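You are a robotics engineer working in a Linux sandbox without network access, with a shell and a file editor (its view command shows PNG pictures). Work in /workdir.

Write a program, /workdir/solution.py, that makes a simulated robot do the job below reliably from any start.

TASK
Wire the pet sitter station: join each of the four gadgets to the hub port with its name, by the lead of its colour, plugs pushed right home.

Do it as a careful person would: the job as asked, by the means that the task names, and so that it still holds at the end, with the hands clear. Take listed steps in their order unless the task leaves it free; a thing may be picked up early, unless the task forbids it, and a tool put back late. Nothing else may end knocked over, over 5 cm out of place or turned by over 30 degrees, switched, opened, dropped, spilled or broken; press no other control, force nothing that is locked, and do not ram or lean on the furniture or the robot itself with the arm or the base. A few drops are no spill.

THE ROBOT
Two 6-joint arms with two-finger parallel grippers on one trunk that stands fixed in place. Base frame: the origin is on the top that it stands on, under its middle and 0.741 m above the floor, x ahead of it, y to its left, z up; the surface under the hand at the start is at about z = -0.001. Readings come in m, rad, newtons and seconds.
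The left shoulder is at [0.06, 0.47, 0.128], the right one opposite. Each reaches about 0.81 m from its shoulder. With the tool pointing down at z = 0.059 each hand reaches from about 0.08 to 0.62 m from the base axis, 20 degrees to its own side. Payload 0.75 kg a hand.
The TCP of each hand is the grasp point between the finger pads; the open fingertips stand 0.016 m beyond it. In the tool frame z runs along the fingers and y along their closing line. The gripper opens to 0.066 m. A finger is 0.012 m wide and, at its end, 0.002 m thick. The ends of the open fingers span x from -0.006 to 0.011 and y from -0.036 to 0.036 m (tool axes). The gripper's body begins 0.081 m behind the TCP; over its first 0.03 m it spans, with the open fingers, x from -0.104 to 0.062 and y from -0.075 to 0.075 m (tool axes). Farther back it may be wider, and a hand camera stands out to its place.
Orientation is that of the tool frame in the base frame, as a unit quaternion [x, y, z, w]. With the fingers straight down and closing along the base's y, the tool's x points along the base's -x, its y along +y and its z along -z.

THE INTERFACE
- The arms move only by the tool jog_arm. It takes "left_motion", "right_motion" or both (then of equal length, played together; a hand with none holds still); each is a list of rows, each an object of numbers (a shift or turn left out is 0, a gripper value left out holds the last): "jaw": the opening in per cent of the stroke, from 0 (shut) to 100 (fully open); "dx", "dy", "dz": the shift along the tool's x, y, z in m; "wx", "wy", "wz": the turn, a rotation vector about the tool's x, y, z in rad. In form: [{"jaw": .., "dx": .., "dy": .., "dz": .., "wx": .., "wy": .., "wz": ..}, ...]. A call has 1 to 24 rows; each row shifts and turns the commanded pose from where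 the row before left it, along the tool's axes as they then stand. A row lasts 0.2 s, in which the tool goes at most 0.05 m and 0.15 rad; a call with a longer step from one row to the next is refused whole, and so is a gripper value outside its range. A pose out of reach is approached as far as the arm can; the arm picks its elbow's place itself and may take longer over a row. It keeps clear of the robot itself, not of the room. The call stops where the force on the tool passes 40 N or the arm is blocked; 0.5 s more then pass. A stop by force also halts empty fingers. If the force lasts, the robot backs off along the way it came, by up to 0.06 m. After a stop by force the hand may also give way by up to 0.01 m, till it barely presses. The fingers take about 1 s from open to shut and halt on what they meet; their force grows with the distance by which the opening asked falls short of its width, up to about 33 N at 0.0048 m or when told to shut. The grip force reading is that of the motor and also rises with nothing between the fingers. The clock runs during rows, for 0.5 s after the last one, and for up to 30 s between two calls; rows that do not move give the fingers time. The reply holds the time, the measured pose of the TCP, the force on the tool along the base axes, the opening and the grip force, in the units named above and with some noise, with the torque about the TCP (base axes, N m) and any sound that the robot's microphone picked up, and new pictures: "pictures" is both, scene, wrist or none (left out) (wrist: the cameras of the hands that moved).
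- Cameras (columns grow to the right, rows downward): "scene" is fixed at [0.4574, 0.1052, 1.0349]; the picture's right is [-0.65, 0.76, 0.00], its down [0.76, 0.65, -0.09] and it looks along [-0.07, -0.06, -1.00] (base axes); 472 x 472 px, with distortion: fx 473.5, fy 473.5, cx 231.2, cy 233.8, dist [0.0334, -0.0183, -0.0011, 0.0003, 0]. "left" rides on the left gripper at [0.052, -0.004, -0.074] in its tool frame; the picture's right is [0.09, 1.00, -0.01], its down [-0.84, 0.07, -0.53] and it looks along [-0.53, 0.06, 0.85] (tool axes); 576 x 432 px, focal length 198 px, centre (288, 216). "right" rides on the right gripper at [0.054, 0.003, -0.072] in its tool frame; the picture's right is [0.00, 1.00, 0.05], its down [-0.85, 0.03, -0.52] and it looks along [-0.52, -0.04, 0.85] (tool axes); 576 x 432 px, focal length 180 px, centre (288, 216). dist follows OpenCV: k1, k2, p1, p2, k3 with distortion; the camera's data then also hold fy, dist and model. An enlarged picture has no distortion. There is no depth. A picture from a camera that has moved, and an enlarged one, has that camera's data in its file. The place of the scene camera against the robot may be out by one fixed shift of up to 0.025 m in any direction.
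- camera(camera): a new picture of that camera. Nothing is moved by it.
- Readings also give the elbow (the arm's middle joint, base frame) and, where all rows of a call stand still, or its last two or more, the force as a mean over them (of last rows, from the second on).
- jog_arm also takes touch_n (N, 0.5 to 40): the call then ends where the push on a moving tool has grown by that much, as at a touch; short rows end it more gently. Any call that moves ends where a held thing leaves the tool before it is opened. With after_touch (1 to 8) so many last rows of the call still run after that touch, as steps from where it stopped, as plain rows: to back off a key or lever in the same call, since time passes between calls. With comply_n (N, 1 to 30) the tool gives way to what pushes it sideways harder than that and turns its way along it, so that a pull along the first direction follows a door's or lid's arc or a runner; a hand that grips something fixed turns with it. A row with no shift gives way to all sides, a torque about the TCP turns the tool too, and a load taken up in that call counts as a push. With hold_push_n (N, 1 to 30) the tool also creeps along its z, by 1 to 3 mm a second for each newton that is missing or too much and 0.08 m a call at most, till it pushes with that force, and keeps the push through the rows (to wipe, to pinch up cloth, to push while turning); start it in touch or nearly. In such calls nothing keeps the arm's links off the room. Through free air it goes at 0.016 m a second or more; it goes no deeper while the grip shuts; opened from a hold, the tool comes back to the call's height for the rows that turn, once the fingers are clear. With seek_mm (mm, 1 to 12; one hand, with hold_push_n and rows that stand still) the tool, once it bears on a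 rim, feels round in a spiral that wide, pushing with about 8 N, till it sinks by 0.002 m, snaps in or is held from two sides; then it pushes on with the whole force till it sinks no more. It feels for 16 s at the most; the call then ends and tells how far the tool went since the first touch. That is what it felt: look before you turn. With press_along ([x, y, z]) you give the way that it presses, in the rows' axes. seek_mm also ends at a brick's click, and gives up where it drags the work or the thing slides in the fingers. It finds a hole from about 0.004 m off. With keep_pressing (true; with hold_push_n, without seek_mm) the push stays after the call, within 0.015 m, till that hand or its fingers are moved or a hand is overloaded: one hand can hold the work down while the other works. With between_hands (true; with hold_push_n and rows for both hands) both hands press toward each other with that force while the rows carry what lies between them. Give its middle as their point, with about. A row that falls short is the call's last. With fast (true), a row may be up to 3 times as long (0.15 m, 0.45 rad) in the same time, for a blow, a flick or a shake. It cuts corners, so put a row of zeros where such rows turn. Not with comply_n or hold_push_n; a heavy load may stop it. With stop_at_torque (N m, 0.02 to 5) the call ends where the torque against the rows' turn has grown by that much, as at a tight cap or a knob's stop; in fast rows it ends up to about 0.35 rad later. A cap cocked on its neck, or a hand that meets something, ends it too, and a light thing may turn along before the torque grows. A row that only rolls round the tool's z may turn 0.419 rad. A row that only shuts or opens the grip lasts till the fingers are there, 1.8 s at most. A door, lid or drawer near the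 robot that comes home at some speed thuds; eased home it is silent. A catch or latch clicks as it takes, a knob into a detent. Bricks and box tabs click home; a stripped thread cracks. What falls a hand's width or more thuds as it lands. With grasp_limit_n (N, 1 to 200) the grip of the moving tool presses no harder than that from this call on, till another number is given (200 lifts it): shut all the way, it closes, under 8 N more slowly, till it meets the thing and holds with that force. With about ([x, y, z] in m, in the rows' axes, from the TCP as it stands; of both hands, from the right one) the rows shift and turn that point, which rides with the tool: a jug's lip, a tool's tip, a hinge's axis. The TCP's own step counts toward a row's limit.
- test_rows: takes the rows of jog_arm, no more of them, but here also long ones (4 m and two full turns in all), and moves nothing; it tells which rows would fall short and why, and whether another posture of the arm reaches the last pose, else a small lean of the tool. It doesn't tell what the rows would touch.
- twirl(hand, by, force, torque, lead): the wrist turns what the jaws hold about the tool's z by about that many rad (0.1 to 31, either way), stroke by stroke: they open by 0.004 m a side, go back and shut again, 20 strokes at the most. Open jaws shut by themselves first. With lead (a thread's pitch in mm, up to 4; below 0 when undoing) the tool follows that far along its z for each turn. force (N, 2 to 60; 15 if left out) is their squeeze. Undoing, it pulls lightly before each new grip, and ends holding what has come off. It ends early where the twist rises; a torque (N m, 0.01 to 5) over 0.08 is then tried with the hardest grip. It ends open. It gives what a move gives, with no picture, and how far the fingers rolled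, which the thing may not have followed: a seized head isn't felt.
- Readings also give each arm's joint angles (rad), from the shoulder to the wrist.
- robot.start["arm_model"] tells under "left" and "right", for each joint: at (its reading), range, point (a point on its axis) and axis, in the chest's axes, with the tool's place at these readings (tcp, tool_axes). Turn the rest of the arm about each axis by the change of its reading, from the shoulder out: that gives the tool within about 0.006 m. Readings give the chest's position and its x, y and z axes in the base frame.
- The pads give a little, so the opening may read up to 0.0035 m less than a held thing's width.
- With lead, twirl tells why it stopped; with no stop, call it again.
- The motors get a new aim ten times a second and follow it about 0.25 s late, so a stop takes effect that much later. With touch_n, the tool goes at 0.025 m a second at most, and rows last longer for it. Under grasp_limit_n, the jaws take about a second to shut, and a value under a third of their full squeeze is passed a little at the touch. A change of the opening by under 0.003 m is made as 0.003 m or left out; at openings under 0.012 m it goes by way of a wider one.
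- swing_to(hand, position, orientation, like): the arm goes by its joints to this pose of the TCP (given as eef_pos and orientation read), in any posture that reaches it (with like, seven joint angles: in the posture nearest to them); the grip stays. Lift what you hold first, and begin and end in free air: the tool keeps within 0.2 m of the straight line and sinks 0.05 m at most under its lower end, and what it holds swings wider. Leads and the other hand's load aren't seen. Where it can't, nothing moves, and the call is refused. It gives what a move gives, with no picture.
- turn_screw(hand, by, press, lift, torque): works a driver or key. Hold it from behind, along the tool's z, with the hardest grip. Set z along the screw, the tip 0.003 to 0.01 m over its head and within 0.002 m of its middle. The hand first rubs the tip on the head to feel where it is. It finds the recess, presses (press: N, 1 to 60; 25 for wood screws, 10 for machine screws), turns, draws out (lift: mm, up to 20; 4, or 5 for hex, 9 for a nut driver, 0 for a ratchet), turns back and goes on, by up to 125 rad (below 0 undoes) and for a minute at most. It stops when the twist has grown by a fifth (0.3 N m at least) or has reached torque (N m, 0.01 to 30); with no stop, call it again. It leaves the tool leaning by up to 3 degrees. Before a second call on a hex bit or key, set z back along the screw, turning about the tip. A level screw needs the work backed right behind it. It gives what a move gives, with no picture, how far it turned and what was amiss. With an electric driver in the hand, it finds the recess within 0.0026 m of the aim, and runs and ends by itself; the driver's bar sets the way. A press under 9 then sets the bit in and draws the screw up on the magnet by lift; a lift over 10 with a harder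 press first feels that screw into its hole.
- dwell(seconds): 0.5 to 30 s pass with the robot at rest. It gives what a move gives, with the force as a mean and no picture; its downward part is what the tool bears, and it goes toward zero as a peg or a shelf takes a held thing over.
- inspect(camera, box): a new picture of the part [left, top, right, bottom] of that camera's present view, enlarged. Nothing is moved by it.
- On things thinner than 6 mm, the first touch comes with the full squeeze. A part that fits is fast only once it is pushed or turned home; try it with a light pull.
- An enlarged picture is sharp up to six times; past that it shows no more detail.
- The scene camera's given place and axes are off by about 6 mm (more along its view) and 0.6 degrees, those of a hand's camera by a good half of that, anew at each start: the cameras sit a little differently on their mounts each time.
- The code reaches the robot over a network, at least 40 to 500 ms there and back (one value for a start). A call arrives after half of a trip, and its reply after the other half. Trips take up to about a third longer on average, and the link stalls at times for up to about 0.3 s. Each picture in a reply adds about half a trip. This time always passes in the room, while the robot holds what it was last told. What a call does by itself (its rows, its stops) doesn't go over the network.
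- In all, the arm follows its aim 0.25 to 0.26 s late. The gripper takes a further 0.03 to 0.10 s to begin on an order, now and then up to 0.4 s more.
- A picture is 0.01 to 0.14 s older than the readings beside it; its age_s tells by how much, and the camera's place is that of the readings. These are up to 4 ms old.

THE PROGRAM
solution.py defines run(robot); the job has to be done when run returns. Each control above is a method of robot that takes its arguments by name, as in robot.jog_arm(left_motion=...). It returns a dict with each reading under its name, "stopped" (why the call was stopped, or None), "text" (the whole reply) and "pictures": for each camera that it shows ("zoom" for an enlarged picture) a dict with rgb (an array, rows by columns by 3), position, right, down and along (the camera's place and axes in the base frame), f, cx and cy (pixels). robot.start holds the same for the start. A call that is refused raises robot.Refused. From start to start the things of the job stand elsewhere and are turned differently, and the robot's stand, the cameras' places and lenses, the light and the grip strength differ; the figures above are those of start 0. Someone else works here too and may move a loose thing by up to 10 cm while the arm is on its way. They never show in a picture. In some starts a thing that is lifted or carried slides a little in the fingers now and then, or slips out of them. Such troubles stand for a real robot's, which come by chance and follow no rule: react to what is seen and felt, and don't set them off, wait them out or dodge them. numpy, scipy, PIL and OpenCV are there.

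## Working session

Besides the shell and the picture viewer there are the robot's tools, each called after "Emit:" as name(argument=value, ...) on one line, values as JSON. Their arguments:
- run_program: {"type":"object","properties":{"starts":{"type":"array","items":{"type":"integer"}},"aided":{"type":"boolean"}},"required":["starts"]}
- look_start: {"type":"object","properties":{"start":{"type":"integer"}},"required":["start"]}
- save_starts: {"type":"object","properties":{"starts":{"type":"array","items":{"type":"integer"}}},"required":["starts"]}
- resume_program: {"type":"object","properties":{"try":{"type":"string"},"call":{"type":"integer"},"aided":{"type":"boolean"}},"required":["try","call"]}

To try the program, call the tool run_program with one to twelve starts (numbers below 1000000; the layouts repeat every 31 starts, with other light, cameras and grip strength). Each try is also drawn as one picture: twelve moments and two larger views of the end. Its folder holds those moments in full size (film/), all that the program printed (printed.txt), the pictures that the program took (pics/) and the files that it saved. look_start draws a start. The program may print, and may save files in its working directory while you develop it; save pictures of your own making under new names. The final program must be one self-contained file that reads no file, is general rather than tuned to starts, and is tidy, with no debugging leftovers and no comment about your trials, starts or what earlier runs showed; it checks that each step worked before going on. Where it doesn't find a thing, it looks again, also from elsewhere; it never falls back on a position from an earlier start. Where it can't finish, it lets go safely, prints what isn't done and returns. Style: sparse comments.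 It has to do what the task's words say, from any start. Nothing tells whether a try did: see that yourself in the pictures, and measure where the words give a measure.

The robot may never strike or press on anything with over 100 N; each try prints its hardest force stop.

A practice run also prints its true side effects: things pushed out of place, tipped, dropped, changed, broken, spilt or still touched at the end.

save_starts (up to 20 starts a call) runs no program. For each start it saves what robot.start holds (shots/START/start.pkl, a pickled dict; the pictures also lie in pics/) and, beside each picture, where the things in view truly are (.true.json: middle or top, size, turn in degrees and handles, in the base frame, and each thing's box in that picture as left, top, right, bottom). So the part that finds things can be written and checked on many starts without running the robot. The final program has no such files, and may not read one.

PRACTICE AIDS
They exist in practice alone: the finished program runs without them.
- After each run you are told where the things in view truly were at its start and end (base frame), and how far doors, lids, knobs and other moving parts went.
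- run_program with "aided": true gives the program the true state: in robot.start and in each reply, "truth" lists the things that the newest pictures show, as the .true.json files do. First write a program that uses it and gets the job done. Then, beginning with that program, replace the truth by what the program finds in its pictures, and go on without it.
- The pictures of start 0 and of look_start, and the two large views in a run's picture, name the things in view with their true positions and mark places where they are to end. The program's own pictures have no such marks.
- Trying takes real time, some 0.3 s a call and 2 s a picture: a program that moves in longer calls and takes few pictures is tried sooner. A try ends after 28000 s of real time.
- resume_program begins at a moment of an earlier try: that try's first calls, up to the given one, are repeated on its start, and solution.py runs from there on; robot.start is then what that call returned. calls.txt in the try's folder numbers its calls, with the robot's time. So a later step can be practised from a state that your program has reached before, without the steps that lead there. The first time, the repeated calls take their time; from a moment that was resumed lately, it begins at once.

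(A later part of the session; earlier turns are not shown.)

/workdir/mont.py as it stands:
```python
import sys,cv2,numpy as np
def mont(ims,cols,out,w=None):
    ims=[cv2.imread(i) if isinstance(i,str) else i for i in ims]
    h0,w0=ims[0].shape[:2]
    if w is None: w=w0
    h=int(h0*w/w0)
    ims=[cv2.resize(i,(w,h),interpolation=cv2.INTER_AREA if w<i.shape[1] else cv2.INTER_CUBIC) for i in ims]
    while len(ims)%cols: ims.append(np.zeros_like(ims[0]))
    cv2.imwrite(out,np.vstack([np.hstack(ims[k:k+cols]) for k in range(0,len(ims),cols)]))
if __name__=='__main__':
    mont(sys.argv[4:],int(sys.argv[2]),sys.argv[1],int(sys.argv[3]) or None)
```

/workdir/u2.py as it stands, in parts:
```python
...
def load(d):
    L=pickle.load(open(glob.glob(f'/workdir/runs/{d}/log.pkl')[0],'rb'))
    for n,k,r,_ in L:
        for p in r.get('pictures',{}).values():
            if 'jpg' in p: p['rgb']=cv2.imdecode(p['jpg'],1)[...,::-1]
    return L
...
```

```bash
cd /workdir && cat u2.py show.py ed.py x3.py; ls runs; ./lg '016*'
```

```text
import glob,json,pickle,time,sys
for _f in sorted(glob.glob('/workdir/p/[1-8]*.py')): exec(compile(open(_f).read(),_f,'exec'))
from mont import mont
np.set_printoptions(precision=3,suppress=True,linewidth=200)
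def say(*a): pass
def mark(**k): pass
def load(d):
    L=pickle.load(open(glob.glob(f'/workdir/runs/{d}/log.pkl')[0],'rb'))
    for n,k,r,_ in L:
        for p in r.get('pictures',{}).values():
            if 'jpg' in p: p['rgb']=cv2.imdecode(p['jpg'],1)[...,::-1]
    return L
def truth(i):
    t=json.load(open(f'/workdir/shots/{i}/pics/000_scene.true.json'))['things']
    st=[x for x in t if x['name'].startswith('pet')][0]; s=st['size'][0]/0.636
    return shift(*st['centre'][:2],st['foot_top_z'][0])@turn('z',(st['yaw']-90)*DEG)@shift(0.0447*s), s, t
def six(T): return np.r_[T[:3,3]/MM,rotvec(T)/DEG].round(1)
def dots(im,v,T,P,col=(0,255,255),k=1):
    for u in ((v.pixels(T,P)+0.5)*k-0.5).round().astype(int):
        if 0<=u[0]<im.shape[1] and 0<=u[1]<im.shape[0]: im[u[1],u[0]]=col
    return im
def poly(im,v,T,Ps,col=(0,255,255),k=1,hull=False):
    for p in Ps:
        if apply(T,p)[:,2].min()<0.02: continue
        h=np.clip(((v.pixels(T,p)+0.5)*k-0.5)*8,-1e6,1e6).round().astype(np.int32)
        cv2.polylines(im,[cv2.convexHull(h) if hull else h],True,col,1,cv2.LINE_AA,3)
    return im
def bgr(v): return np.ascontiguousarray(v.rgb[...,::-1].astype('u1'))
def plot(series,w=300,h=220,title='',line=True):
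    im=np.full((h,w,3),255,'u1'); X=np.concatenate([s[0] for s in series]); Y=np.concatenate([s[1] for s in series])
    x0,x1,y0,y1=X.min(),X.max(),Y.min(),Y.max()
    for (x,y),c in zip(series,[(255,0,0),(0,0,255),(0,150,0),(0,0,0),(200,0,200),(0,160,200)]*9):
        p=np.c_[10+(np.array(x)-x0)/(x1-x0+1e-9)*(w-20),h-15-(np.array(y)-y0)/(y1-y0+1e-9)*(h-35)].round().astype('i4')
        if line: cv2.polylines(im,[p],False,c,1,cv2.LINE_AA)
        for q in p: cv2.circle(im,tuple(map(int,q)),2,c,-1)
    cv2.putText(im,'%s x[%.3g,%.3g] y[%.3g,%.3g]'%(title,x0,x1,y0,y1),(2,12),0,0.4,(0,0,0)); return im
from u2 import *
ims=[]
for a in sys.argv[1:]:
    if 'start' in a: L=load(a); s=truth(int(a.split('start')[1])%31)[1]; continue
    i=int(a)
    while not L[i][2].get('pictures'): i+=1
    for name,c in L[i][2]['pictures'].items():
        v=View(c); im=bgr(v); s=c.get('s',s)
        if 'TS' in c: poly(im,v,c['TS'],sum([port_marks(a,b,s) for a,b in PORTS],[]))
        if 'TP' in c: poly(im,v,c['TP'],plug_parts(c['col'],s),(255,255,0),hull=True)
        cv2.putText(im,str(i),(5,25),0,0.9,(255,255,255),2); ims.append(cv2.copyMakeBorder(im,0,max(0,im.shape[1]*3//4-im.shape[0]),0,max(0,im.shape[0]*4//3-im.shape[1]),0))
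mont(ims,min(4,len(ims)),'v/m.png',440)
def sub(f,a,b):
    f='/workdir/p/'+f; s=open(f).read(); assert s.count(a)>=1,(f,a); open(f,'w').write(s.replace(a,b))
def between(f,a,b,new):
    f='/workdir/p/'+f; s=open(f).read(); i=s.index(a); j=s.index(b,i) if b else len(s); open(f,'w').write(s[:i]+new+s[j:])
def experiment(robot,job,step):
    job.held=job.seen; a=step.hand; axes=job.scene.station[:3,:3]; tip=job.see_tip(step); free=a.force; say('start',six(job.tip),free,six(step.grip@job.held))
    a.carry_on(-(tip[0]+0.004)*axes[:,0],4); base=a.aim-a.angles; job.see_tip(step); say('in',six(job.tip),base*1000)
    def go(F,rows=3,**k):
        aim=a.angles+a.SAG-a.strain(axes@np.array(F,float)); r=a.play([(aim+a.aim)/2]*(rows>1)+[aim]*max(rows-1,1),**k); job.see_tip(step)
        say(F,six(job.tip),a.force@axes,'%d'%(norm(forward(a.side,aim)[:3,3]-a.read[:3,3])/MM),r.get('heard'))
    for F in [(7,0,0),(10,0,0),(10,0,-4),(10,0,-8),(10,0,-12),(10,3,-4),(10,-3,-4),(10,0,5),(10,0,-8),(14,0,-4),(14,0,-10),(14,3,0),(14,-3,-8),(17,0,-4)]: go(F)
    for F in (20,23,26):
        try: go((F,0,-4),1)
        except Setback as e: say(e)
        try: go((17,0,-4),1)
        except Setback as e: say('back',e); go((17,0,-4))
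003_start10
004_start10
005_start10
005_start3
006_start0
006_start10
006_start19
006_start25
006_start3
007_start10
008_start10
008_start4
009_start16
009_start25
010_start10
010_start4
011_start10
011_start16
011_start25
011_start4
012_start10
012_start12
012_start13
012_start17
012_start18
012_start19
012_start2
012_start21
012_start27
012_start5
012_start7
012_start9
016_start16
016_start25
016_start4
017_start16
## 016_start16
11 bearings right [-11.9 -12.3 4] [-2.8 -2.1 0.2]
16 bearings left [-10.7 3.2 3.3] [0.1 -0.6 -0.6]
18 == t42 green2 (115,-227,-60) R-8/0/0
31 grip in 0/31 width -1.2 [0.8 0.5 -0.4]
48 line 0.83 [0.5 -0.9 -1.6 0.1 2.6 0.2] [-2.4 0.2 0.1 1.3 -2.3 0.2] 0.5272
53 line 0.82 [2.9 -0.3 0.1 -0.1 3.7 0.2] [-2.9 0.2 -0.2 1.4 -1.1 0.4] 0.5300
68 !! right arm stopped: stopped in row 4 (right hand): the arm was blocked; the commanded pose is now the measured one
72 laid [-3.3 0.8 -2.4 0 -0.2 -0.2] [-1.4 -2.6 3.7] 12.5
83 == t0 blue0 (82,39,-7) R-4/10/0
99 grip in 0/34 width -0.4 [1.9 0.4 1.7]
115 line 0.83 [1.7 0.2 -1 -0.8 1.7 -0.2] [-1.9 0.2 -1.6 -7.6 -5.4 -0.5] 0.3363
119 line 0.84 [2.3 -0.3 0.2 -1 2.3 0.2] [-2.2 0.2 -1.8 -7.7 -4.4 -0.4] 0.3369
139 push 0:-1.9,-0.1,-0.4 4:-2.0,-0.1,-0.4 7:-2.9,0.0,-0.4 10:-4.2,0.1,-0.2 13:-5.0,0.2,-0.3 16:-4.9,0.2,-0.3 19:-5.0,0.2,-0.3 22:-8.0,-0.1,0.3 25:-8.2,-0.0,0.0 28:-12.0,-0.4,-0.4* True
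151 == t0 blue3 (129,67,-66) R-20/10/0
154 face 0.48 [0 0 0 0 0 0]
164 grip in 0/34 width -0.7 [0.1 0.5 2.6]
183 line 0.94 [0.4 -0.3 -0.7 -0.9 0.7 0.6] [1.3 0.2 -1.6 -6.3 -4.5 -0.5] 0.5597
185 line 0.90 [3 -0.1 -0.2 -1.7 0.9 1.4] [1 0.2 -1.8 -6.9 -4.1 -0.1] 0.5613
198 !! right arm stopped: stopped in row 4 (right hand): the arm was blocked; the commanded pose is now the measured one
211 == t0 black4 (68,-121,-17) R-12/0/10
222 grip in 0/31 width -1.2 [0.4 0.5 -0.3]
242 line 0.87 [2.1 0.5 2.3 9.8 -0.8 0.1] [-3 0.5 -1.1 0.7 -2.1 -0.8] 0.5746
247 line 0.85 [1.4 0 -1.3 9.5 -0.5 0.3] [-3 0.5 -1.2 0.5 -2.2 -0.7] 0.5747
252 line 0.84 [3.4 0 -1 9.6 -0.7 1.1] [-2.7 0.3 -1 0.8 -2.6 0.2] 0.5765
257 line 0.85 [1.3 0 -3.8 9.7 -0.3 0.8] [-3 0.4 -1.1 0.9 -2 0.2] 0.5752
267 push 0:-0.9,0.6,-4.5 4:-1.1,0.2,-3.9 7:-1.1,-0.1,-3.8 10:-1.4,-0.7,-3.0 13:-1.4,-0.7,-2.9 False
277 line 0.83 [0.8 -1.4 -2.2 9.6 0.2 0.1] [-2.8 0.4 -1 0.8 -2.3 0.1] 0.5740
282 line 0.85 [2.1 0.6 -1 9.9 0.6 0.1] [-2.8 0.4 -1 1.1 -2.2 0.3] 0.5764
287 line 0.85 [2.1 0.1 -3.4 9.8 0.9 0.2] [-2.9 0.3 -1 1.1 -2 0.3] 0.5759
289 line 0.83 [2.4 -0.8 -1.6 9.6 0.5 0.1] [-2.8 0.3 -1 1.1 -2.2 0.4] 0.5759
302 !! right arm stopped: stopped in row 3 (right hand): the arm was blocked; the commanded pose is now the measured one
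315 == t0 red5 (54,213,23) L-8/0/0
327 grip in 0/35 width -1.1 [1.1 -1.5 0.7]
347 line 0.85 [0.8 -0.2 -1.9 -0.2 3.1 0.1] [-1.5 -0.2 -0.1 -1 0.5 0.2] 0.4628
351 line 0.84 [2.8 -0.1 -0.2 0 4.1 0] [-1.8 -0.1 -0.2 -0.9 1.6 0.1] 0.4642
370 !! left arm stopped: stopped in row 4 (left hand): the arm was blocked; the commanded pose is now the measured one
387 == t0 black7 (2,18,-6) L-12/0/10
399 grip in 0/31 width -1.2 [0.3 0.5 1.3]
401 !! the black plug does not show in the fingers
404 laid [-1 0 2.6 0.4 -0.2 -0.1] [-0.1 -1.1 0.5] 12.5
411 == t0 red6 (-5,395,-58) Lr12/0/0 >(110,161,0)
413 face 0.12 [0 0 0 0 0 -0]
421 grip in 0/35 width -1.1 [0.8 1 1.5]
424 laid [-2.3 -2 -2.6 0.5 -0.7 -0] [-0.4 -1.3 6.5] 16.5
432 == t0 red6 (90,141,154) L-4/10/0
435 face 0.37 [0 0 0 0 0 -0]
436 plug 0.59 [-13.5 0.9 -19.9 -0.4 -0.6 -2.5]
438 plug 0.45 [-10.4 1.8 1.6 0 -0.4 4.6]
438 !! the red plug is not where it was
## 016_start25
11 bearings right [-6.2 3.4 1.7] [-1.5 -2 1.7]
16 bearings left [-8.5 12.3 3.9] [-0.2 0.3 0.6]
18 == t46 red6 (85,367,-25) L-4/20/0
21 face 0.38 [0 0 0 0 0 -0]
32 grip in 0/34 width -0.4 [0.6 0 5.4]
48 line 0.54 [4.6 -0.8 0.4 -1.9 -1.6 0.1] [1.5 0.2 -0.6 -3.6 -11.2 0.3] 0.4285
50 line 0.61 [4.4 0.1 0 -4.1 -2.2 0.5] [1.8 0.1 -0.5 -5.7 -11.6 0.2] 0.4267
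60 push 0:2.9,0.2,0.0 4:1.7,0.1,0.1 7:0.6,0.2,0.0 10:0.0,0.1,0.1 13:-0.4,0.1,0.1 False
68 line 0.93 [3.1 0.4 -1.4 -0.2 1 0] [-1.3 -0.1 -2.8 -17.2 -2 0.2] 0.4555
82 push 0:-0.5,0.5,-0.3 4:-1.0,0.4,-0.2 7:-2.0,0.3,-0.2 10:-2.7,0.1,-0.2 13:-2.8,0.1,-0.2 16:-6.3,0.1,0.2 19:-8.0,-0.0,0.2* True
94 == t0 red5 (42,199,-4) L-12/0/0
104 grip in 0/34 width -1.3 [-0.3 0.1 0.3]
122 line 0.77 [1.7 0.2 0.4 0.3 1.7 -0.1] [-1.9 0.1 -0.2 0.7 1.3 -0.1] 0.4880
132 push 0:-0.9,0.2,0.6 4:-1.9,0.3,0.5 7:-2.7,0.1,0.1 10:-3.7,-0.3,0.0 13:-8.4,-0.2,-0.0* True
144 == t0 black7 (77,-87,49) L-20/0/0
157 grip in 0/31 width -1.4 [0.8 1.5 1.8]
174 line 0.82 [4.3 -0.3 -0.4 -0.2 -0.4 -0.2] [-1.7 0.1 -3.2 -1.9 -1.9 0.3] 0.3925
188 push 0:-1.5,-0.4,-0.4 4:-2.9,-0.3,-0.3 7:-3.5,-0.3,-0.5 10:-4.6,0.0,-0.4 13:-4.9,0.0,-0.3 16:-5.9,0.0,-0.3 19:-10.8,-0.1,-0.4* True
200 == t0 green1 (91,-399,23) R-12/-20/0
214 grip in -10/31 width -1.4 [-9.1 2.8 5.3]
232 line 0.89 [2 0.7 -0.8 0.3 -0.3 -0.5] [7.2 0.1 -1.8 -1.9 -4.8 0.5] 0.4472
236 line 0.89 [3.3 0 0.1 0.3 -0.2 -1] [7.3 0.1 -1.7 -1.7 -5 0.4] 0.4480
256 push 0:-1.6,-0.5,-0.2 4:-2.6,-0.4,-0.1 7:-6.3,-0.4,-0.2 10:-7.0,-0.3,-0.2 13:-7.2,-0.3,-0.2 16:-7.2,-0.3,-0.2 19:-7.3,-0.3,-0.1 22:-7.3,-0.3,-0.2 25:-7.3,-0.4,-0.1 28:-12.5,-0.5,-0.3* True
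268 == t0 green2 (73,-231,9) R-8/0/0
272 plug 0.46 [7.6 -0.8 13.4 3.8 -2 0.9]
272 !! the green plug is not where it was
277 == t0 green2 (73,-231,9) R-16/0/0
281 plug 0.43 [8.7 -0.9 12.1 3.4 -2.3 1]
281 !! the green plug is not where it was
286 == t0 blue3 (101,114,31) L-4/0/0
297 grip in 0/33 width -1.5 [-0.3 -0.3 -0.9]
315 line 0.88 [1.2 0.3 -1 0.2 2.3 0.1] [-1.7 0 0.2 -0.4 -2.1 0.8] 0.5535
319 line 0.88 [3 -0.4 0.7 0.1 3.3 0.3] [-2 0 0 -0.4 -1.2 0.9] 0.5549
322 line 0.89 [2.8 -0.1 -0.4 -0.1 2.9 0.4] [-1.9 0 0.1 -0.4 -1.7 0.9] 0.5533
336 push 0:-1.7,0.2,-0.1 4:-3.8,-0.3,-0.1 7:-5.2,-0.2,-0.0 10:-5.2,-0.2,0.0 13:-7.3,-0.3,-0.0 16:-7.9,-0.4,-0.1 19:-12.4,-0.4,-0.2* True
348 == t0 black4 (129,-44,75) L-8/0/0
358 grip in 0/31 width -1.4 [-0.5 0.2 0.3]
360 face 0.25 [0 0 0 0 0 0]
360 !! the port does not show
363 laid [-0.4 2.2 -2.4 -0.7 0.2 -0.1] [-0.1 -0.7 1.9] 11.8
372 == t0 green2 (73,-232,8) R-24/0/0
376 plug 0.50 [-10 -1.7 -4.1 -0.2 -0.4 -0.3]
378 plug 0.46 [-1.2 0.4 1.7 0 0.7 -0.2]
378 !! the green plug is not where it was
383 == t0 blue0 (85,-7,10) R-8/10/0
398 grip in 26/26 width -0.9 [11.3 -6.6 1.4]
416 line 0.90 [1.9 0.3 -0.6 -0.5 1.2 0.3] [6.6 0.1 -4 -5.6 -5.2 0.7] 0.3694
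418 line 0.89 [2.3 -0.5 -0.4 -0.8 1.9 0.5] [6.4 0 -4 -5.9 -4.7 0.8] 0.3694
423 line 0.89 [3.8 -0.6 -0.1 -0.5 1.7 0.2] [6.4 0 -4 -5.9 -4.8 0.8] 0.3695
439 push 0:-2.6,-0.2,-0.3 4:-3.6,0.0,-0.3 7:-6.2,-0.1,-0.3 10:-6.8,-0.2,-0.2 13:-6.6,-0.1,-0.2 16:-6.7,-0.1,-0.2 19:-6.8,-0.1,-0.2 22:-11.4,-0.3,-0.1* True
451 == t0 black4 (49,14,31) L-16/0/0
454 face 0.55 [0 0 0 0 0 -0]
455 plug 0.33 [0.5 -1.1 -4.3 -1.9 0.7 -4]
455 !! the black plug is not where it was
461 == t0 black4 (49,14,31) L0/0/0
464 face 0.42 [0 0 0 0 0 0]
465 plug 0.38 [1.6 -2.6 0.8 2 -1.3 -0.5]
465 !! the black plug is not where it was
## 016_start4
11 bearings right [-2.8 -0.3 5.4] [2.6 0.6 0]
16 bearings left [-0.9 -1.4 3.3] [-1 -2 -1.4]
18 == t40 black7 (57,-69,48) L-16/0/5
31 grip in 0/31 width -1.2 [-0.1 -1.3 1]
51 line 0.77 [2.5 -1.2 -0.9 4.8 0.9 0.1] [-1.2 0.1 -0.4 -0.7 -0.6 -0.5] 0.4375
53 line 0.83 [2.7 -0.4 -0.4 4.5 1 0.1] [-1.2 0.1 -0.4 -0.5 -0.5 -0.4] 0.4363
63 push 0:-2.4,0.5,0.2 4:-3.2,0.1,0.3 7:-5.0,-0.0,-0.3 10:-7.0,-0.0,-0.4 13:-9.9,-0.0,-0.2* True
75 == t0 green1 (29,-352,23) R-24/-10/0
89 grip in 0/31 width -0.8 [-0.2 -0.3 2.1]
109 line 0.92 [3 -0.5 0 0.1 -0.3 -0.1] [0.6 0.3 -0.5 2.5 -1.1 -0.3] 0.5185
123 push 0:-1.7,-0.6,0.1 4:-4.3,-0.3,0.0 7:-7.2,-0.1,0.1 10:-8.5,-0.2,0.1 13:-9.1,-0.1,0.1 16:-9.2,-0.0,0.2 19:-12.7,0.1,-0.0* True
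135 == t0 green2 (134,-250,41) R-4/-20/0
138 face 0.00 [0 0 0 0 0 0]
148 grip in 0/31 width -0.2 [0.9 0.9 2.4]
168 line 0.67 [3.1 -0.6 -1.7 0.8 -0.1 0.4] [3 -0.2 1 2 -18.7 0.3] 0.5793
170 line 0.73 [2 -0.5 -1 1.6 0.6 0.7] [2.4 -0.2 -0.5 3 -18.1 0.6] 0.5807
173 line 0.93 [-0.5 0.2 -0.6 0.6 6 0.1] [0.4 0.3 -3.8 2 -13.2 -0.3] 0.5819
177 line 0.87 [1.6 -0.8 0.1 -0.2 9.3 -0.3] [-0.7 0.3 -5.1 1.5 -10.5 -0.8] 0.5846
192 !! right arm stopped: stopped in row 1 (right hand): the arm was blocked; the commanded pose is now the measured one
196 laid [0.9 -1.7 -12.5 0.9 0.7 -0.1] [-0.6 -1.6 7.1] 11.9
207 == t0 red6 (95,401,-8) L-4/20/0
210 face 0.00 [0 0 0 0 0 -0]
221 grip in 0/34 width -0.5 [0.8 -0.2 5.6]
237 line 0.87 [3 -0.2 -0.7 -0.5 0.1 0.1] [-2.2 0.1 -4.7 3.3 -1.8 -0.2] 0.4308
242 line 0.88 [3.2 -0.9 -0.6 -0.4 0.5 -0.3] [-2.2 0.1 -4.7 3.2 -1.7 -0.3] 0.4315
244 line 0.88 [2.6 -0.7 0.4 -0.6 1.1 -0] [-2.2 0.1 -4.7 3.1 -1.6 -0.2] 0.4325
249 line 0.87 [3.8 -0.1 0.2 -0.5 1.3 -0] [-2.2 0.1 -4.7 3 -1.6 -0.2] 0.4341
261 push 0:-0.8,0.6,0.0 4:-1.4,0.5,0.0 7:-1.9,0.3,0.1 10:-3.0,0.1,-0.0 13:-4.2,0.1,0.1 16:-8.1,-0.1,0.1* True
273 == t0 blue3 (100,102,57) L-4/0/0
283 grip in 0/33 width -1.2 [-0.7 0.1 0.3]
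301 line 0.87 [1.1 -0.5 -1.3 -0.3 -1.4 0.4] [0.2 -0.2 -0.5 -1.2 -2.1 0.3] 0.5564
303 line 0.87 [3.3 -0.4 -0.4 -0.4 -1.5 0.4] [0.3 -0.1 -0.5 -1.2 -2.7 0.1] 0.5582
313 push 0:-1.5,-0.1,-0.2 4:-2.4,-0.1,-0.2 7:-5.3,-0.3,-0.2 10:-7.1,-0.0,-0.2 13:-11.7,-0.0,-0.2* True
325 == t0 blue0 (76,41,9) R0/20/0
342 grip in -32/33 width -15.9 [-15.5 11.8 14.5]
345 !! no clean grip on the blue plug
352 == t0 green2 (46,-65,0) R-12/0/0
365 grip in 0/31 width -1.2 [0.8 -1.1 -0.5]
385 line 0.87 [3.9 -1.1 0.3 -0.2 0.2 0.5] [0.1 0.2 0.6 0 -15.2 -0.9] 0.5878
390 line 0.89 [2.5 0.2 -0.4 -0.1 0 0.6] [0.1 0.2 0.6 0 -15.4 -0.8] 0.5881
404 push 0:-2.3,-0.1,0.0 4:-3.8,-0.1,0.0 7:-7.0,0.1,0.1 10:-8.3,-0.1,0.1 13:-9.1,-0.1,0.1 16:-9.7,-0.3,0.1 19:-12.8,-0.4,-0.0* True
417 == t0 black4 (121,-65,79) L-20/0/0
420 face 0.49 [0 0 0 0 0 0]
432 grip in -10/25 width -1.2 [-5.5 2.9 0.8]
452 line 0.85 [2.3 -0.3 -0.3 0.2 -0.3 -0.3] [0.4 -0.4 -0.1 -0.9 1.1 0.8] 0.5577
466 push 0:-1.3,0.6,-0.6 4:-2.1,0.1,-0.5 7:-4.1,-0.5,-0.5 10:-3.9,-0.5,-0.4 13:-4.6,-0.6,-0.4 16:-5.9,-0.5,-0.5 19:-10.7,-0.5,-0.7* True
479 == t0 blue0 (76,46,8) L12/0/0 >(110,-33,-20)
494 grip in 38/20 width -1.2 [4.8 3.2 -0.6]
496 laid [0.6 -13.3 1.3 1.4 -1.1 -0.9] [-0.9 8.3 11.1] 14.7
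508 == t0 red5 (9,187,23) L-12/10/-1
522 grip in 26/26 width -0.5 [2.8 -0.2 1.8]
541 line 0.88 [2.8 -0.4 -4.4 -2.1 -0.4 -0.1] [-2.6 0 -2.3 -6.7 -0.4 -1] 0.5995
546 line 0.88 [2.3 0.4 -1.3 -1.9 -0.4 0.1] [-2.6 0 -2.3 -6.4 -0.8 -0.9] 0.5997
551 line 0.88 [2.3 -0.4 0.2 -1.3 0.4 0.1] [-2.6 0 -2.4 -5.6 -0.4 -0.9] 0.6009
555 push 0:-0.1,1.5,-8.7 4:-0.3,-4.5,-4.1 False
565 line 0.84 [3 -0.5 -2.7 -2.3 -0.3 0.2] [-2.5 -0.1 -2.9 -4.7 -1.9 -0.4] 0.6004
569 line 0.89 [2.4 0 -1.6 -2 -0.3 -0.4] [-2.5 -0.1 -2.9 -4.3 -1.9 -0.7] 0.5997
573 push 0:0.1,0.9,-11.3 4:2.1,-6.7,-6.7 False
580 line 0.88 [1.6 -0.3 -0.4 -2.2 0.8 0.1] [-2.4 -0.1 -2.8 -3.6 -2 -0.9] 0.6013
584 line 0.88 [3.1 -0.5 0.4 -1 0.1 0.1] [-2.5 -0.1 -3 -2.2 -2.7 -0.9] 0.6019
589 line 0.87 [2.5 0 1.6 -0.9 -0.1 0.1] [-2.3 0 -2.9 -1.7 -3.2 -1] 0.6011
593 push 0:0.3,0.9,-9.2 4:-0.2,-11.0,-2.4 False
601 line 0.83 [2.9 -0.9 -2.3 -1.8 0.1 -0] [-2.2 -0.1 -2.8 -1.5 -3.4 -0.6] 0.6010
606 line 0.85 [1.8 -0.5 -3.7 -1.9 0.7 0] [-2.3 -0.1 -2.9 -1.7 -3.1 -0.5] 0.6001
610 line 0.86 [2.6 -0.7 -1.8 -2 0.5 -0.2] [-2.2 0 -2.9 -1.5 -3.4 -0.7] 0.6011
615 line 0.87 [3.3 -0.8 -1.1 -2.3 0.1 -0.1] [-2.2 -0.1 -2.9 -1.3 -3.6 -0.7] 0.6002
625 push 0:0.2,-0.8,-2.4 4:-0.3,-1.5,-1.5 7:-0.4,-1.7,-1.5 10:-0.3,-1.4,0.4 13:-0.4,-1.3,0.8 False
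635 line 0.90 [3.1 -0.3 2.3 -1.2 0.4 0.1] [-1.8 0 -3 0.8 -4.2 -0.8] 0.5998
647 push 0:-1.4,0.3,0.4 4:-1.4,0.3,0.4 7:-2.4,0.1,0.3 10:-2.8,0.0,0.2 13:-2.8,0.0,0.1 16:-8.2,-0.1,-0.0* True
658 == t0 blue0 (45,6,5) R-8/10/0
661 face 0.46 [0 0 0 0 0 0]
662 plug 0.59 [0.4 1.7 2.8 0.6 1.1 1.1]
664 plug 0.55 [-0.5 -0.5 0.8 0.1 0.9 -0.1]
674 grip in 38/26 width -9.6 [6.2 -4.7 0.1]
677 !! no clean grip on the blue plug
683 == t0 blue0 (37,4,6) R-20/20/0
686 face 0.52 [0 0 0 0 0 -0]
687 plug 0.59 [-2 0.4 -4.2 -0.2 -0.2 2.2]
689 plug 0.62 [-0.7 -0.4 0 -0.1 0 0.5]
699 grip in 0/33 width -12.4 [-4.6 4.1 9]
702 !! no clean grip on the blue plug
709 == t0 blue0 (27,21,6) R-8/10/0
712 face 0.53 [0 0 0 0 0 -0]
713 plug 0.59 [0.2 2.5 3.6 2.5 0.3 -0.4]
723 grip in 16/26 width -5.0 [9.5 -3.3 2.8]
724 SOUND pop
726 !! the blue plug does not show in the fingers
729 laid [2 -13.9 -9.3 3 0.8 0.4] [10.9 13.1 10.2] 5.9
740 == t0 blue0 (58,-105,19) R-28/0/0
743 face 0.46 [0 0 0 0 0 -0]
744 plug 0.33 [9.1 18.6 -15 1.2 -0.3 3.4]
744 !! the blue plug is not where it was
```

```bash
cd /workdir && cat mont.py && ls runs/016_start25 && python3 -c "
from u2 import *
ims=[cv2.imread(f) for f in sorted(glob.glob('runs/016_start25/survey*.jpg'))]
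print(len(ims), ims[0].shape)
mont(ims[:12],2,'v/m.png',900)
"
```

```text
import sys,cv2,numpy as np
def mont(ims,cols,out,w=None):
    ims=[cv2.imread(i) if isinstance(i,str) else i for i in ims]
    h0,w0=ims[0].shape[:2]
    if w is None: w=w0
    h=int(h0*w/w0)
    ims=[cv2.resize(i,(w,h),interpolation=cv2.INTER_AREA if w<i.shape[1] else cv2.INTER_CUBIC) for i in ims]
    while len(ims)%cols: ims.append(np.zeros_like(ims[0]))
    cv2.imwrite(out,np.vstack([np.hstack(ims[k:k+cols]) for k in range(0,len(ims),cols)]))
if __name__=='__main__':
    mont(sys.argv[4:],int(sys.argv[2]),sys.argv[1],int(sys.argv[3]) or None)
calls.txt
film
film.png
log.pkl
log.txt
pics
printed.txt
solution.py
survey00.jpg
survey01.jpg
survey02.jpg
survey03.jpg
survey04.jpg
survey05.jpg
survey06.jpg
survey07.jpg
survey08.jpg
survey09.jpg
survey10.jpg
survey11.jpg
12 (380, 1000, 3)
```

View /workdir/v/m.png

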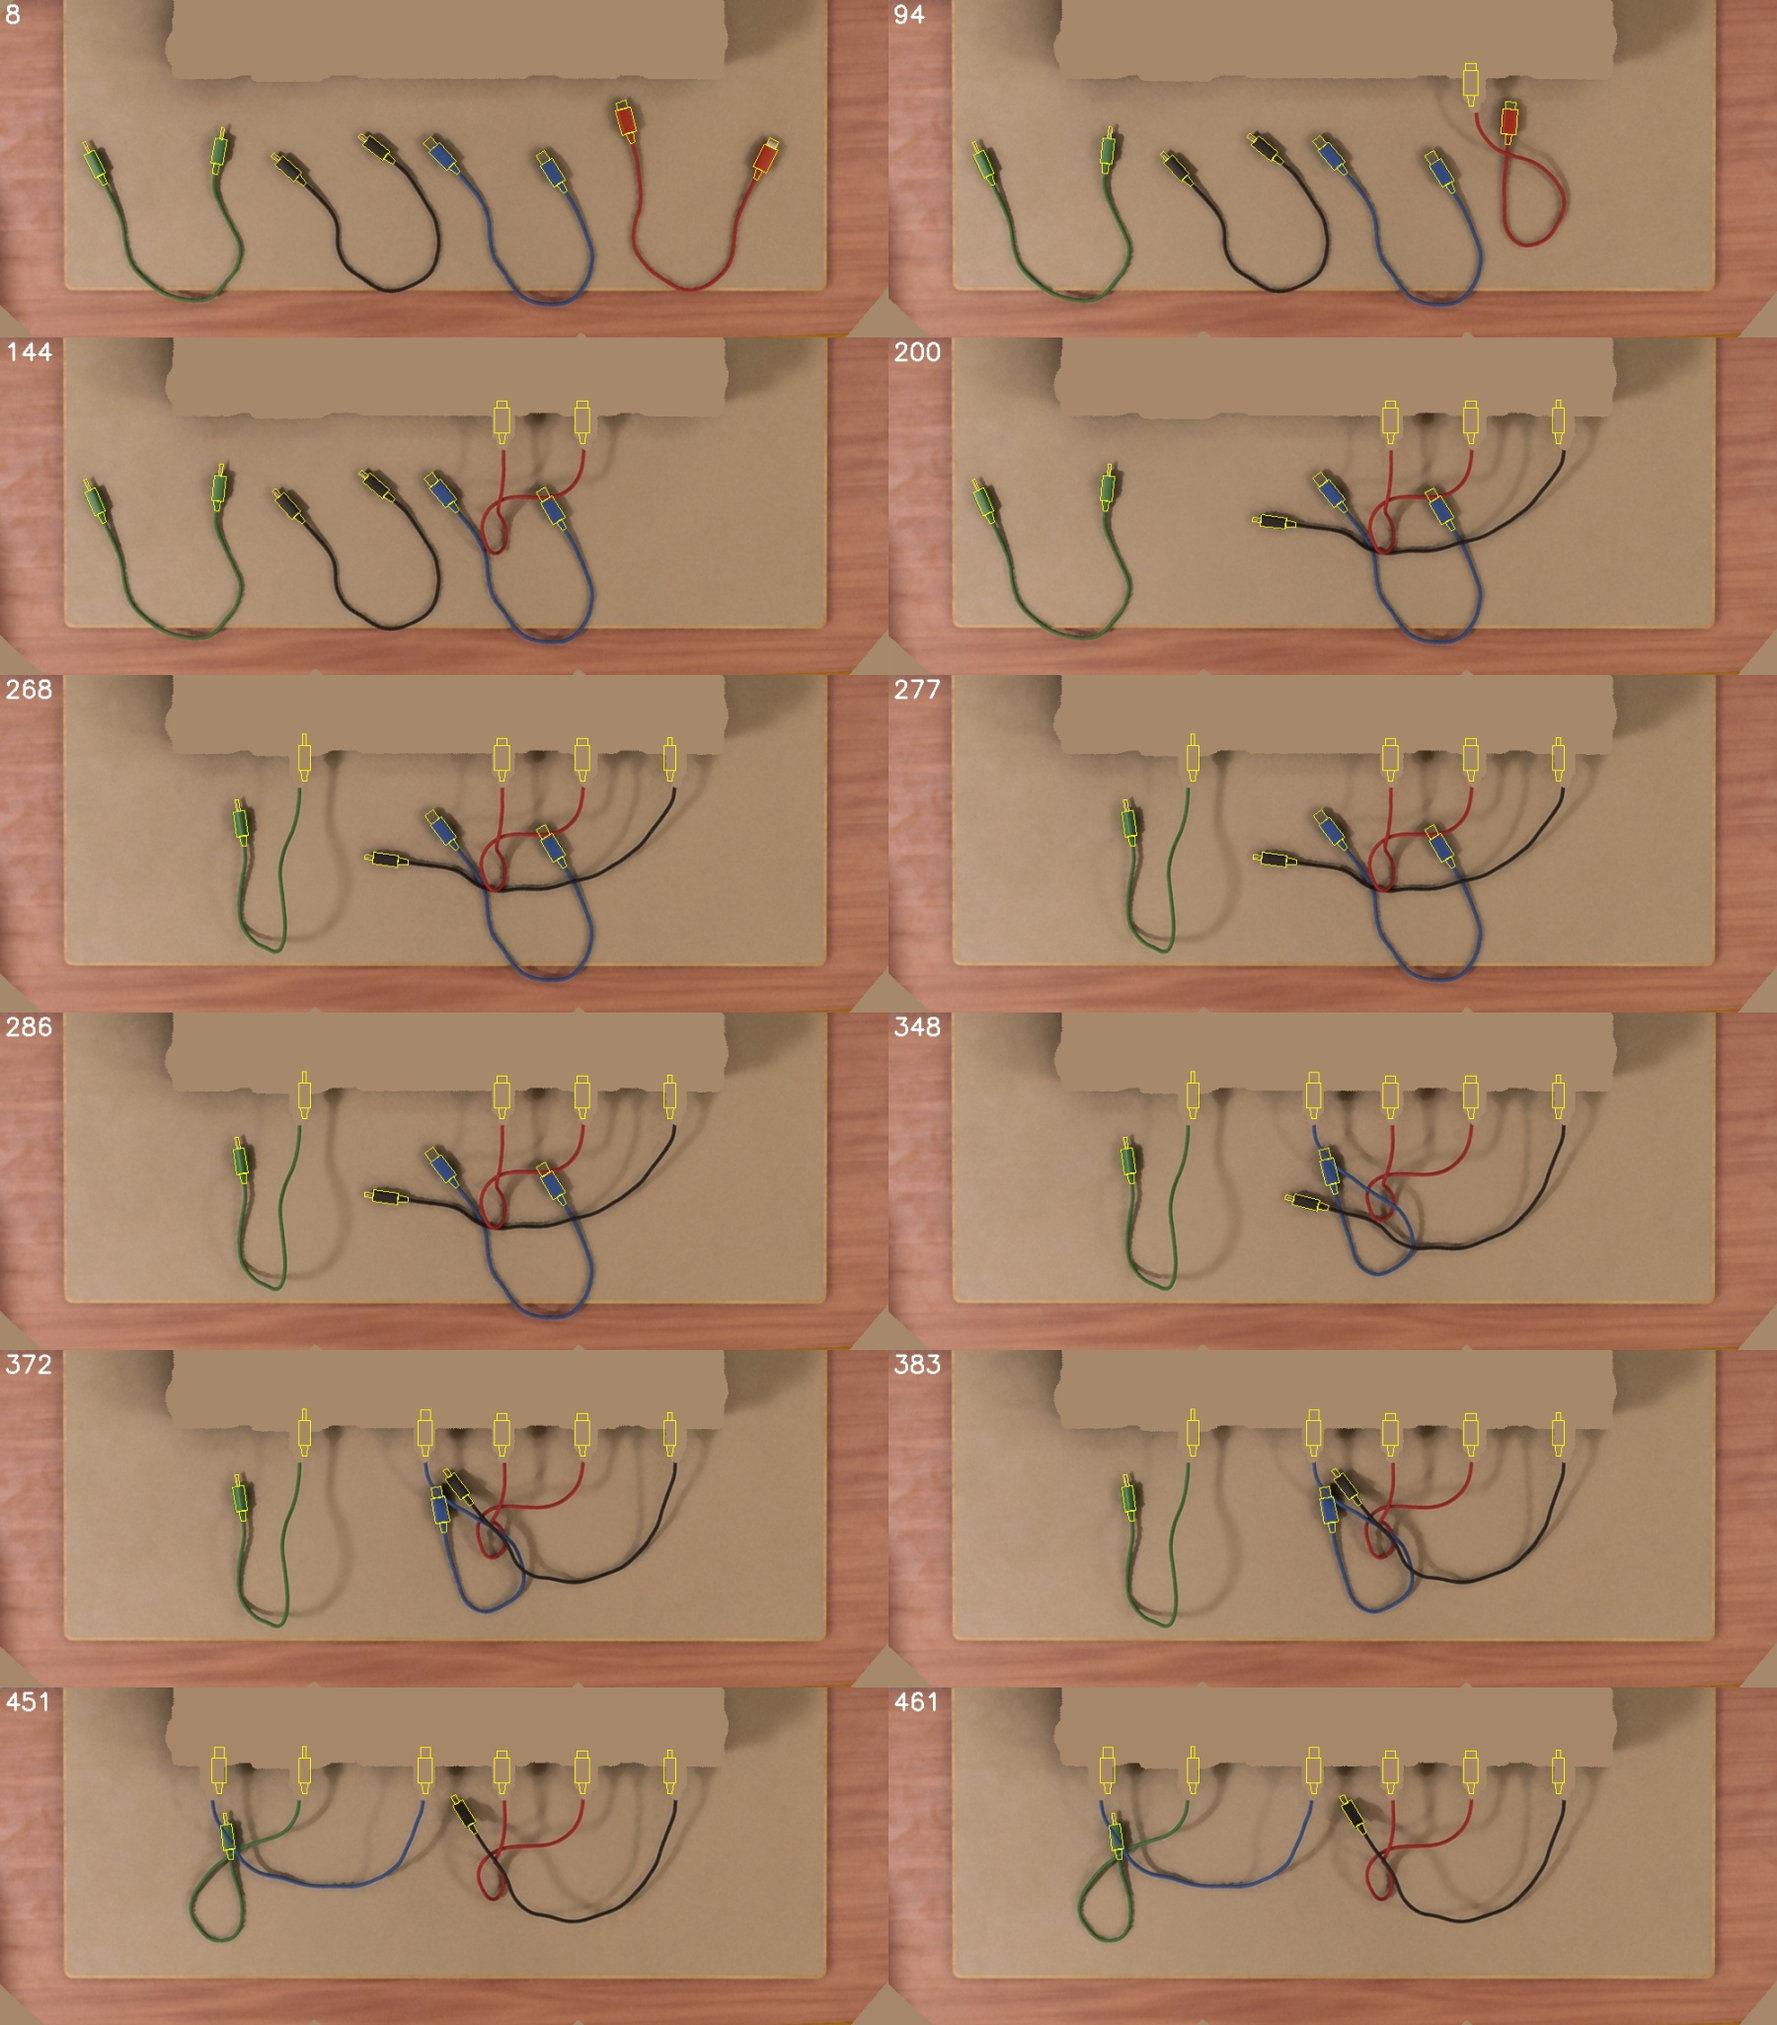

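View /workdir/start0/pics/000_scene.png

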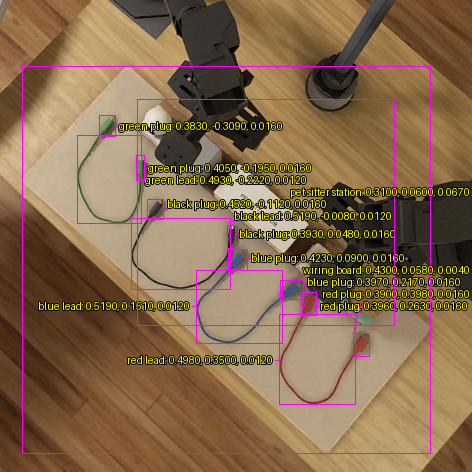

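```bash
cd /workdir && ./lg '017*'; ./lg -a 016_start16 | sed -n '/^53 /,/^72 /p' | grep -v face; python3 -c "
from u2 import *
L=load('017_start16')
for n,k,r,_ in L[-13:]:
    if n=='jog_arm': print(len(k['right_motion']), r['time'], r['right_wrist_force'], r['right_eef_pos'], r['text'][:110].replace('\n',' | '))
print(L[-2][2]['text'])
"
```

```text
## 017_start16
1 start [2.8 -0.3 0.2 0.3 4.2 0.3] [2.8 4.5 -0.6] [-3 0.3 -0.2 1.8 -0.6 0.4]
3 in [-1.5 -0.7 0.2 0.4 4.2 0.1] [8.7 -39.9 6.4 8 -2.9 -0.2]
5 (7, 0, 0) [-4.6 -0.2 0.1 0.5 4 0] [6.1 2.1 2.9] 21 None
7 (10, 0, 0) [-4.6 -0.2 0.2 0.4 4 -0.1] [9.9 0.6 3.2] 35 None
9 (10, 0, -4) [-5.9 -0.2 0.4 0.1 4.3 -0] [9.9 -0.3 1.9] 35 None
11 (10, 0, -8) [-5.9 -0.2 0.3 0 4.2 0.1] [11.3 1.3 0.5] 39 None
13 (10, 0, -12) [-6 -0.2 0.3 0.1 4.2 0.1] [9.2 -2.1 -5.7] 42 None
15 (10, 3, -4) [-5.9 -0.2 0.3 0.1 4 0] [9.3 2.5 2.1] 33 None
17 (10, -3, -4) [-5.9 -0.2 0.3 0.1 3.9 -0] [10.3 -3.1 -1.2] 40 None
19 (10, 0, 5) [-5.9 -0.2 0.2 0.1 3.9 0] [8.6 -0.5 6.8] 34 None
21 (10, 0, -8) [-5.9 -0.2 0.4 0.2 4.2 0.1] [10 -1.5 -0.1] 39 None
23 (14, 0, -4) [-5.9 -0.2 0.3 0.1 4 0.1] [14.4 0.2 -0.6] 50 None
25 (14, 0, -10) [-5.8 -0.2 0.4 0.2 4.1 0.1] [15.1 1.7 -2.6] 53 None
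27 (14, 3, 0) [-5.8 -0.2 0.4 0.2 4 0.1] [13.8 3.5 5.3] 46 None
29 (14, -3, -8) [-5.9 -0.2 0.4 0.3 4 0.1] [15.3 -2.7 0.1] 56 None
31 (17, 0, -4) [-5.9 -0.2 0.4 0.3 4 0.1] [16.9 -1.1 -0.2] 61 None
33 (20, 0, -4) [-5.8 -0.2 0.4 0.3 3.9 0.1] [20.7 0.8 1.9] 72 None
35 (17, 0, -4) [-5.8 -0.2 0.4 0.3 3.9 0.1] [16.7 0.9 2.7] 61 None
37 (23, 0, -4) [-5.9 -0.2 0.4 0.2 4 0.1] [25.9 5 3] 82 None
39 (17, 0, -4) [-6 -0.2 0.4 0.2 4.1 0.1] [-6.1 -1.2 1] 61 None
41 (26, 0, -4) [-6 -0.2 0.2 0 3.8 0] [3.8 -0.6 0.3] 92 None
43 (17, 0, -4) [-5.3 0 0.2 -0.3 3.4 -0.6] [-9.1 -7.3 2.7] 62 None
53 line 0.82 [2.9 -0.3 0.1 -0.1 3.7 0.2] [-2.9 0.2 -0.2 1.4 -1.1 0.4] 0.5300
57 #push 4 [-4 -0.1 0.2 0.4 3.4 -0.1] [2.2 -1.4 -0.5] 23 None
59 #push 7 [-6.6 -0.2 0.4 0.4 4 0.2] [5.2 -3.4 0.2] 30 None
61 #push 10 [-6.7 -0.2 0.3 0.5 4.1 0.3] [10 0.5 -1.1] 39 None
63 #push 13 [-6.6 -0.2 0.3 0.4 3.9 0.2] [11.6 0.8 -1.4] 48 None
65 #push 16 [-6.7 -0.2 0.3 0.4 3.9 0.2] [16.3 2.9 0.2] 62 None
67 #push 19 [-6.8 -0.2 0.2 0.5 3.7 0.1] [17.8 -0.1 -0.1] 73 None
68 !! right arm stopped: stopped in row 4 (right hand): the arm was blocked; the commanded pose is now the measured one
72 laid [-3.3 0.8 -2.4 0 -0.2 -0.2] [-1.4 -2.6 3.7] 12.5
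1 136.2 [20.7, -1.3, 1.9] [0.2553, -0.0125, 0.0486] time: 136.2 | left_eef_pos: [0.1994, 0.1217, 0.0932] | left_orientation: [-0.208, 0.931, -0.295, 0.058] | left_wrist
1 137.3 [16.7, -0.8, 2.7] [0.2553, -0.0126, 0.0486] time: 137.3 | left_eef_pos: [0.1994, 0.1217, 0.0932] | left_orientation: [-0.208, 0.931, -0.295, 0.058] | left_wrist
1 138.4 [26.3, 2.3, 3.0] [0.2552, -0.0124, 0.0486] time: 138.4 | left_eef_pos: [0.1993, 0.1217, 0.0932] | left_orientation: [-0.208, 0.931, -0.295, 0.058] | left_wrist
1 140.0 [-6.2, -0.6, 1.0] [0.2552, -0.0134, 0.0487] time: 140.0 | left_eef_pos: [0.1999, 0.122, 0.0937] | left_orientation: [-0.209, 0.93, -0.295, 0.058] | left_wrist_f
1 141.1 [3.7, -1.0, 0.3] [0.2552, -0.0131, 0.0486] time: 141.1 | left_eef_pos: [0.2, 0.122, 0.0937] | left_orientation: [-0.209, 0.93, -0.295, 0.058] | left_wrist_forc
1 142.2 [-9.8, -6.3, 2.7] [0.2552, -0.0134, 0.0487] time: 142.2 | left_eef_pos: [0.1999, 0.122, 0.0937] | left_orientation: [-0.209, 0.93, -0.295, 0.058] | left_wrist_f
time: 142.2
left_eef_pos: [0.1999, 0.122, 0.0937]
left_orientation: [-0.209, 0.93, -0.295, 0.058]
left_wrist_force: [0.3, -0.6, 0.3]
left_torque: [0.02, 0.01, 0.03]
left_width: 0.0
left_finger_force: 18.8
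left_joint angles: [1.203, -0.138, 0.0, 2.335, -0.082, 0.333, 1.716]
left_elbow: [0.066, 0.453, 0.4328]
right_eef_pos: [0.2552, -0.0134, 0.0487]
right_orientation: [0.989, -0.051, -0.141, -0.01]
right_wrist_force: [-9.8, -6.3, 2.7]
right_torque: [0.08, 0.12, 0.1]
right_width: 0.0125
right_finger_force: 23.2
right_joint angles: [1.063, 0.649, 0.0, 1.227, 0.265, 1.381, -2.042]
right_elbow: [0.1708, -0.2699, 0.3311]
right joints allow a turn about the tool's z of: [5.061, -0.873]
chest position: [0.0, -0.0001, 0.128]
chest axes: [[1.0, 0.0, 0.0], [0.0, 1.0, 0.0], [0.0, 0.0, 1.0]]
```

```bash
cd /workdir && python3 -c "
from u2 import *
L=load('017_start16')
for n,k,r,_ in L[1:]:
    if n=='jog_arm': print(r['right_wrist_force'], r['right_torque'], r['right_eef_pos'], r['right_width'], r['left_wrist_force'])
"; sed -i 's/,440)/,int(__import__("os").environ.get("W",440)))/' show.py; W=800 python3 show.py 017_start16 37 016_start4 121
```

```text
[3.3, 5.3, -0.4] [-0.04, 0.02, 0.03] [0.2605, -0.014, 0.0492] 0.0125 [-1.0, 0.5, 30.6]
[6.3, 1.5, 2.9] [0.11, 0.07, 0.01] [0.2569, -0.013, 0.0484] 0.0125 [-1.5, 0.7, 29.8]
[9.9, -0.4, 3.2] [-0.08, -0.06, 0.02] [0.2567, -0.0129, 0.0483] 0.0125 [-0.7, 0.3, 30.9]
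[9.8, -1.3, 1.9] [-0.11, -0.13, 0.04] [0.2557, -0.0128, 0.0487] 0.0125 [-3.5, 3.1, 31.5]
[11.4, 0.1, 0.5] [-0.12, -0.19, 0.03] [0.2557, -0.0128, 0.0487] 0.0125 [-3.6, 3.0, 31.8]
[8.9, -3.0, -5.7] [-0.02, -0.39, -0.07] [0.2557, -0.0128, 0.0487] 0.0125 [-2.8, 2.0, 33.3]
[9.5, 1.5, 2.1] [0.02, -0.18, -0.01] [0.2556, -0.0128, 0.0487] 0.0125 [-1.7, 3.2, 32.4]
[9.9, -4.1, -1.2] [-0.07, -0.24, 0.05] [0.2556, -0.0128, 0.0487] 0.0125 [-2.8, 2.0, 32.9]
[8.5, -1.4, 6.8] [-0.07, -0.06, 0.01] [0.2556, -0.0128, 0.0486] 0.0125 [-2.7, 2.9, 31.5]
[9.8, -2.5, -0.1] [-0.04, -0.24, -0.04] [0.2555, -0.0128, 0.0487] 0.0125 [-3.5, 3.9, 32.0]
[14.3, -1.3, -0.6] [-0.01, -0.36, -0.05] [0.2555, -0.0127, 0.0487] 0.0125 [-2.8, 2.7, 32.9]
[15.2, 0.2, -2.6] [-0.07, -0.33, 0.03] [0.2555, -0.0127, 0.0487] 0.0125 [-3.2, 4.8, 34.3]
[14.1, 2.1, 5.3] [0.02, -0.21, -0.1] [0.2554, -0.0127, 0.0487] 0.0125 [-2.9, 1.1, 32.9]
[15.0, -4.2, 0.1] [-0.15, -0.34, 0.11] [0.2554, -0.0127, 0.0487] 0.0125 [-3.8, 4.9, 34.0]
[16.7, -2.8, -0.2] [0.05, -0.38, 0.02] [0.2553, -0.0126, 0.0486] 0.0125 [-3.6, 4.3, 34.5]
[20.7, -1.3, 1.9] [-0.03, -0.36, 0.03] [0.2553, -0.0125, 0.0486] 0.0125 [-4.1, 5.8, 34.7]
[16.7, -0.8, 2.7] [0.0, -0.32, 0.0] [0.2553, -0.0126, 0.0486] 0.0125 [-2.4, 4.2, 34.9]
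[26.3, 2.3, 3.0] [-0.15, -0.37, 0.03] [0.2552, -0.0124, 0.0486] 0.0125 [-2.1, 3.6, 35.3]
[-6.2, -0.6, 1.0] [-0.03, 0.14, -0.01] [0.2552, -0.0134, 0.0487] 0.0125 [-0.6, -0.8, 0.4]
[3.7, -1.0, 0.3] [0.08, -0.09, -0.02] [0.2552, -0.0131, 0.0486] 0.0125 [0.2, 0.3, -0.6]
[-9.8, -6.3, 2.7] [0.08, 0.12, 0.1] [0.2552, -0.0134, 0.0487] 0.0125 [0.3, -0.6, 0.3]
```

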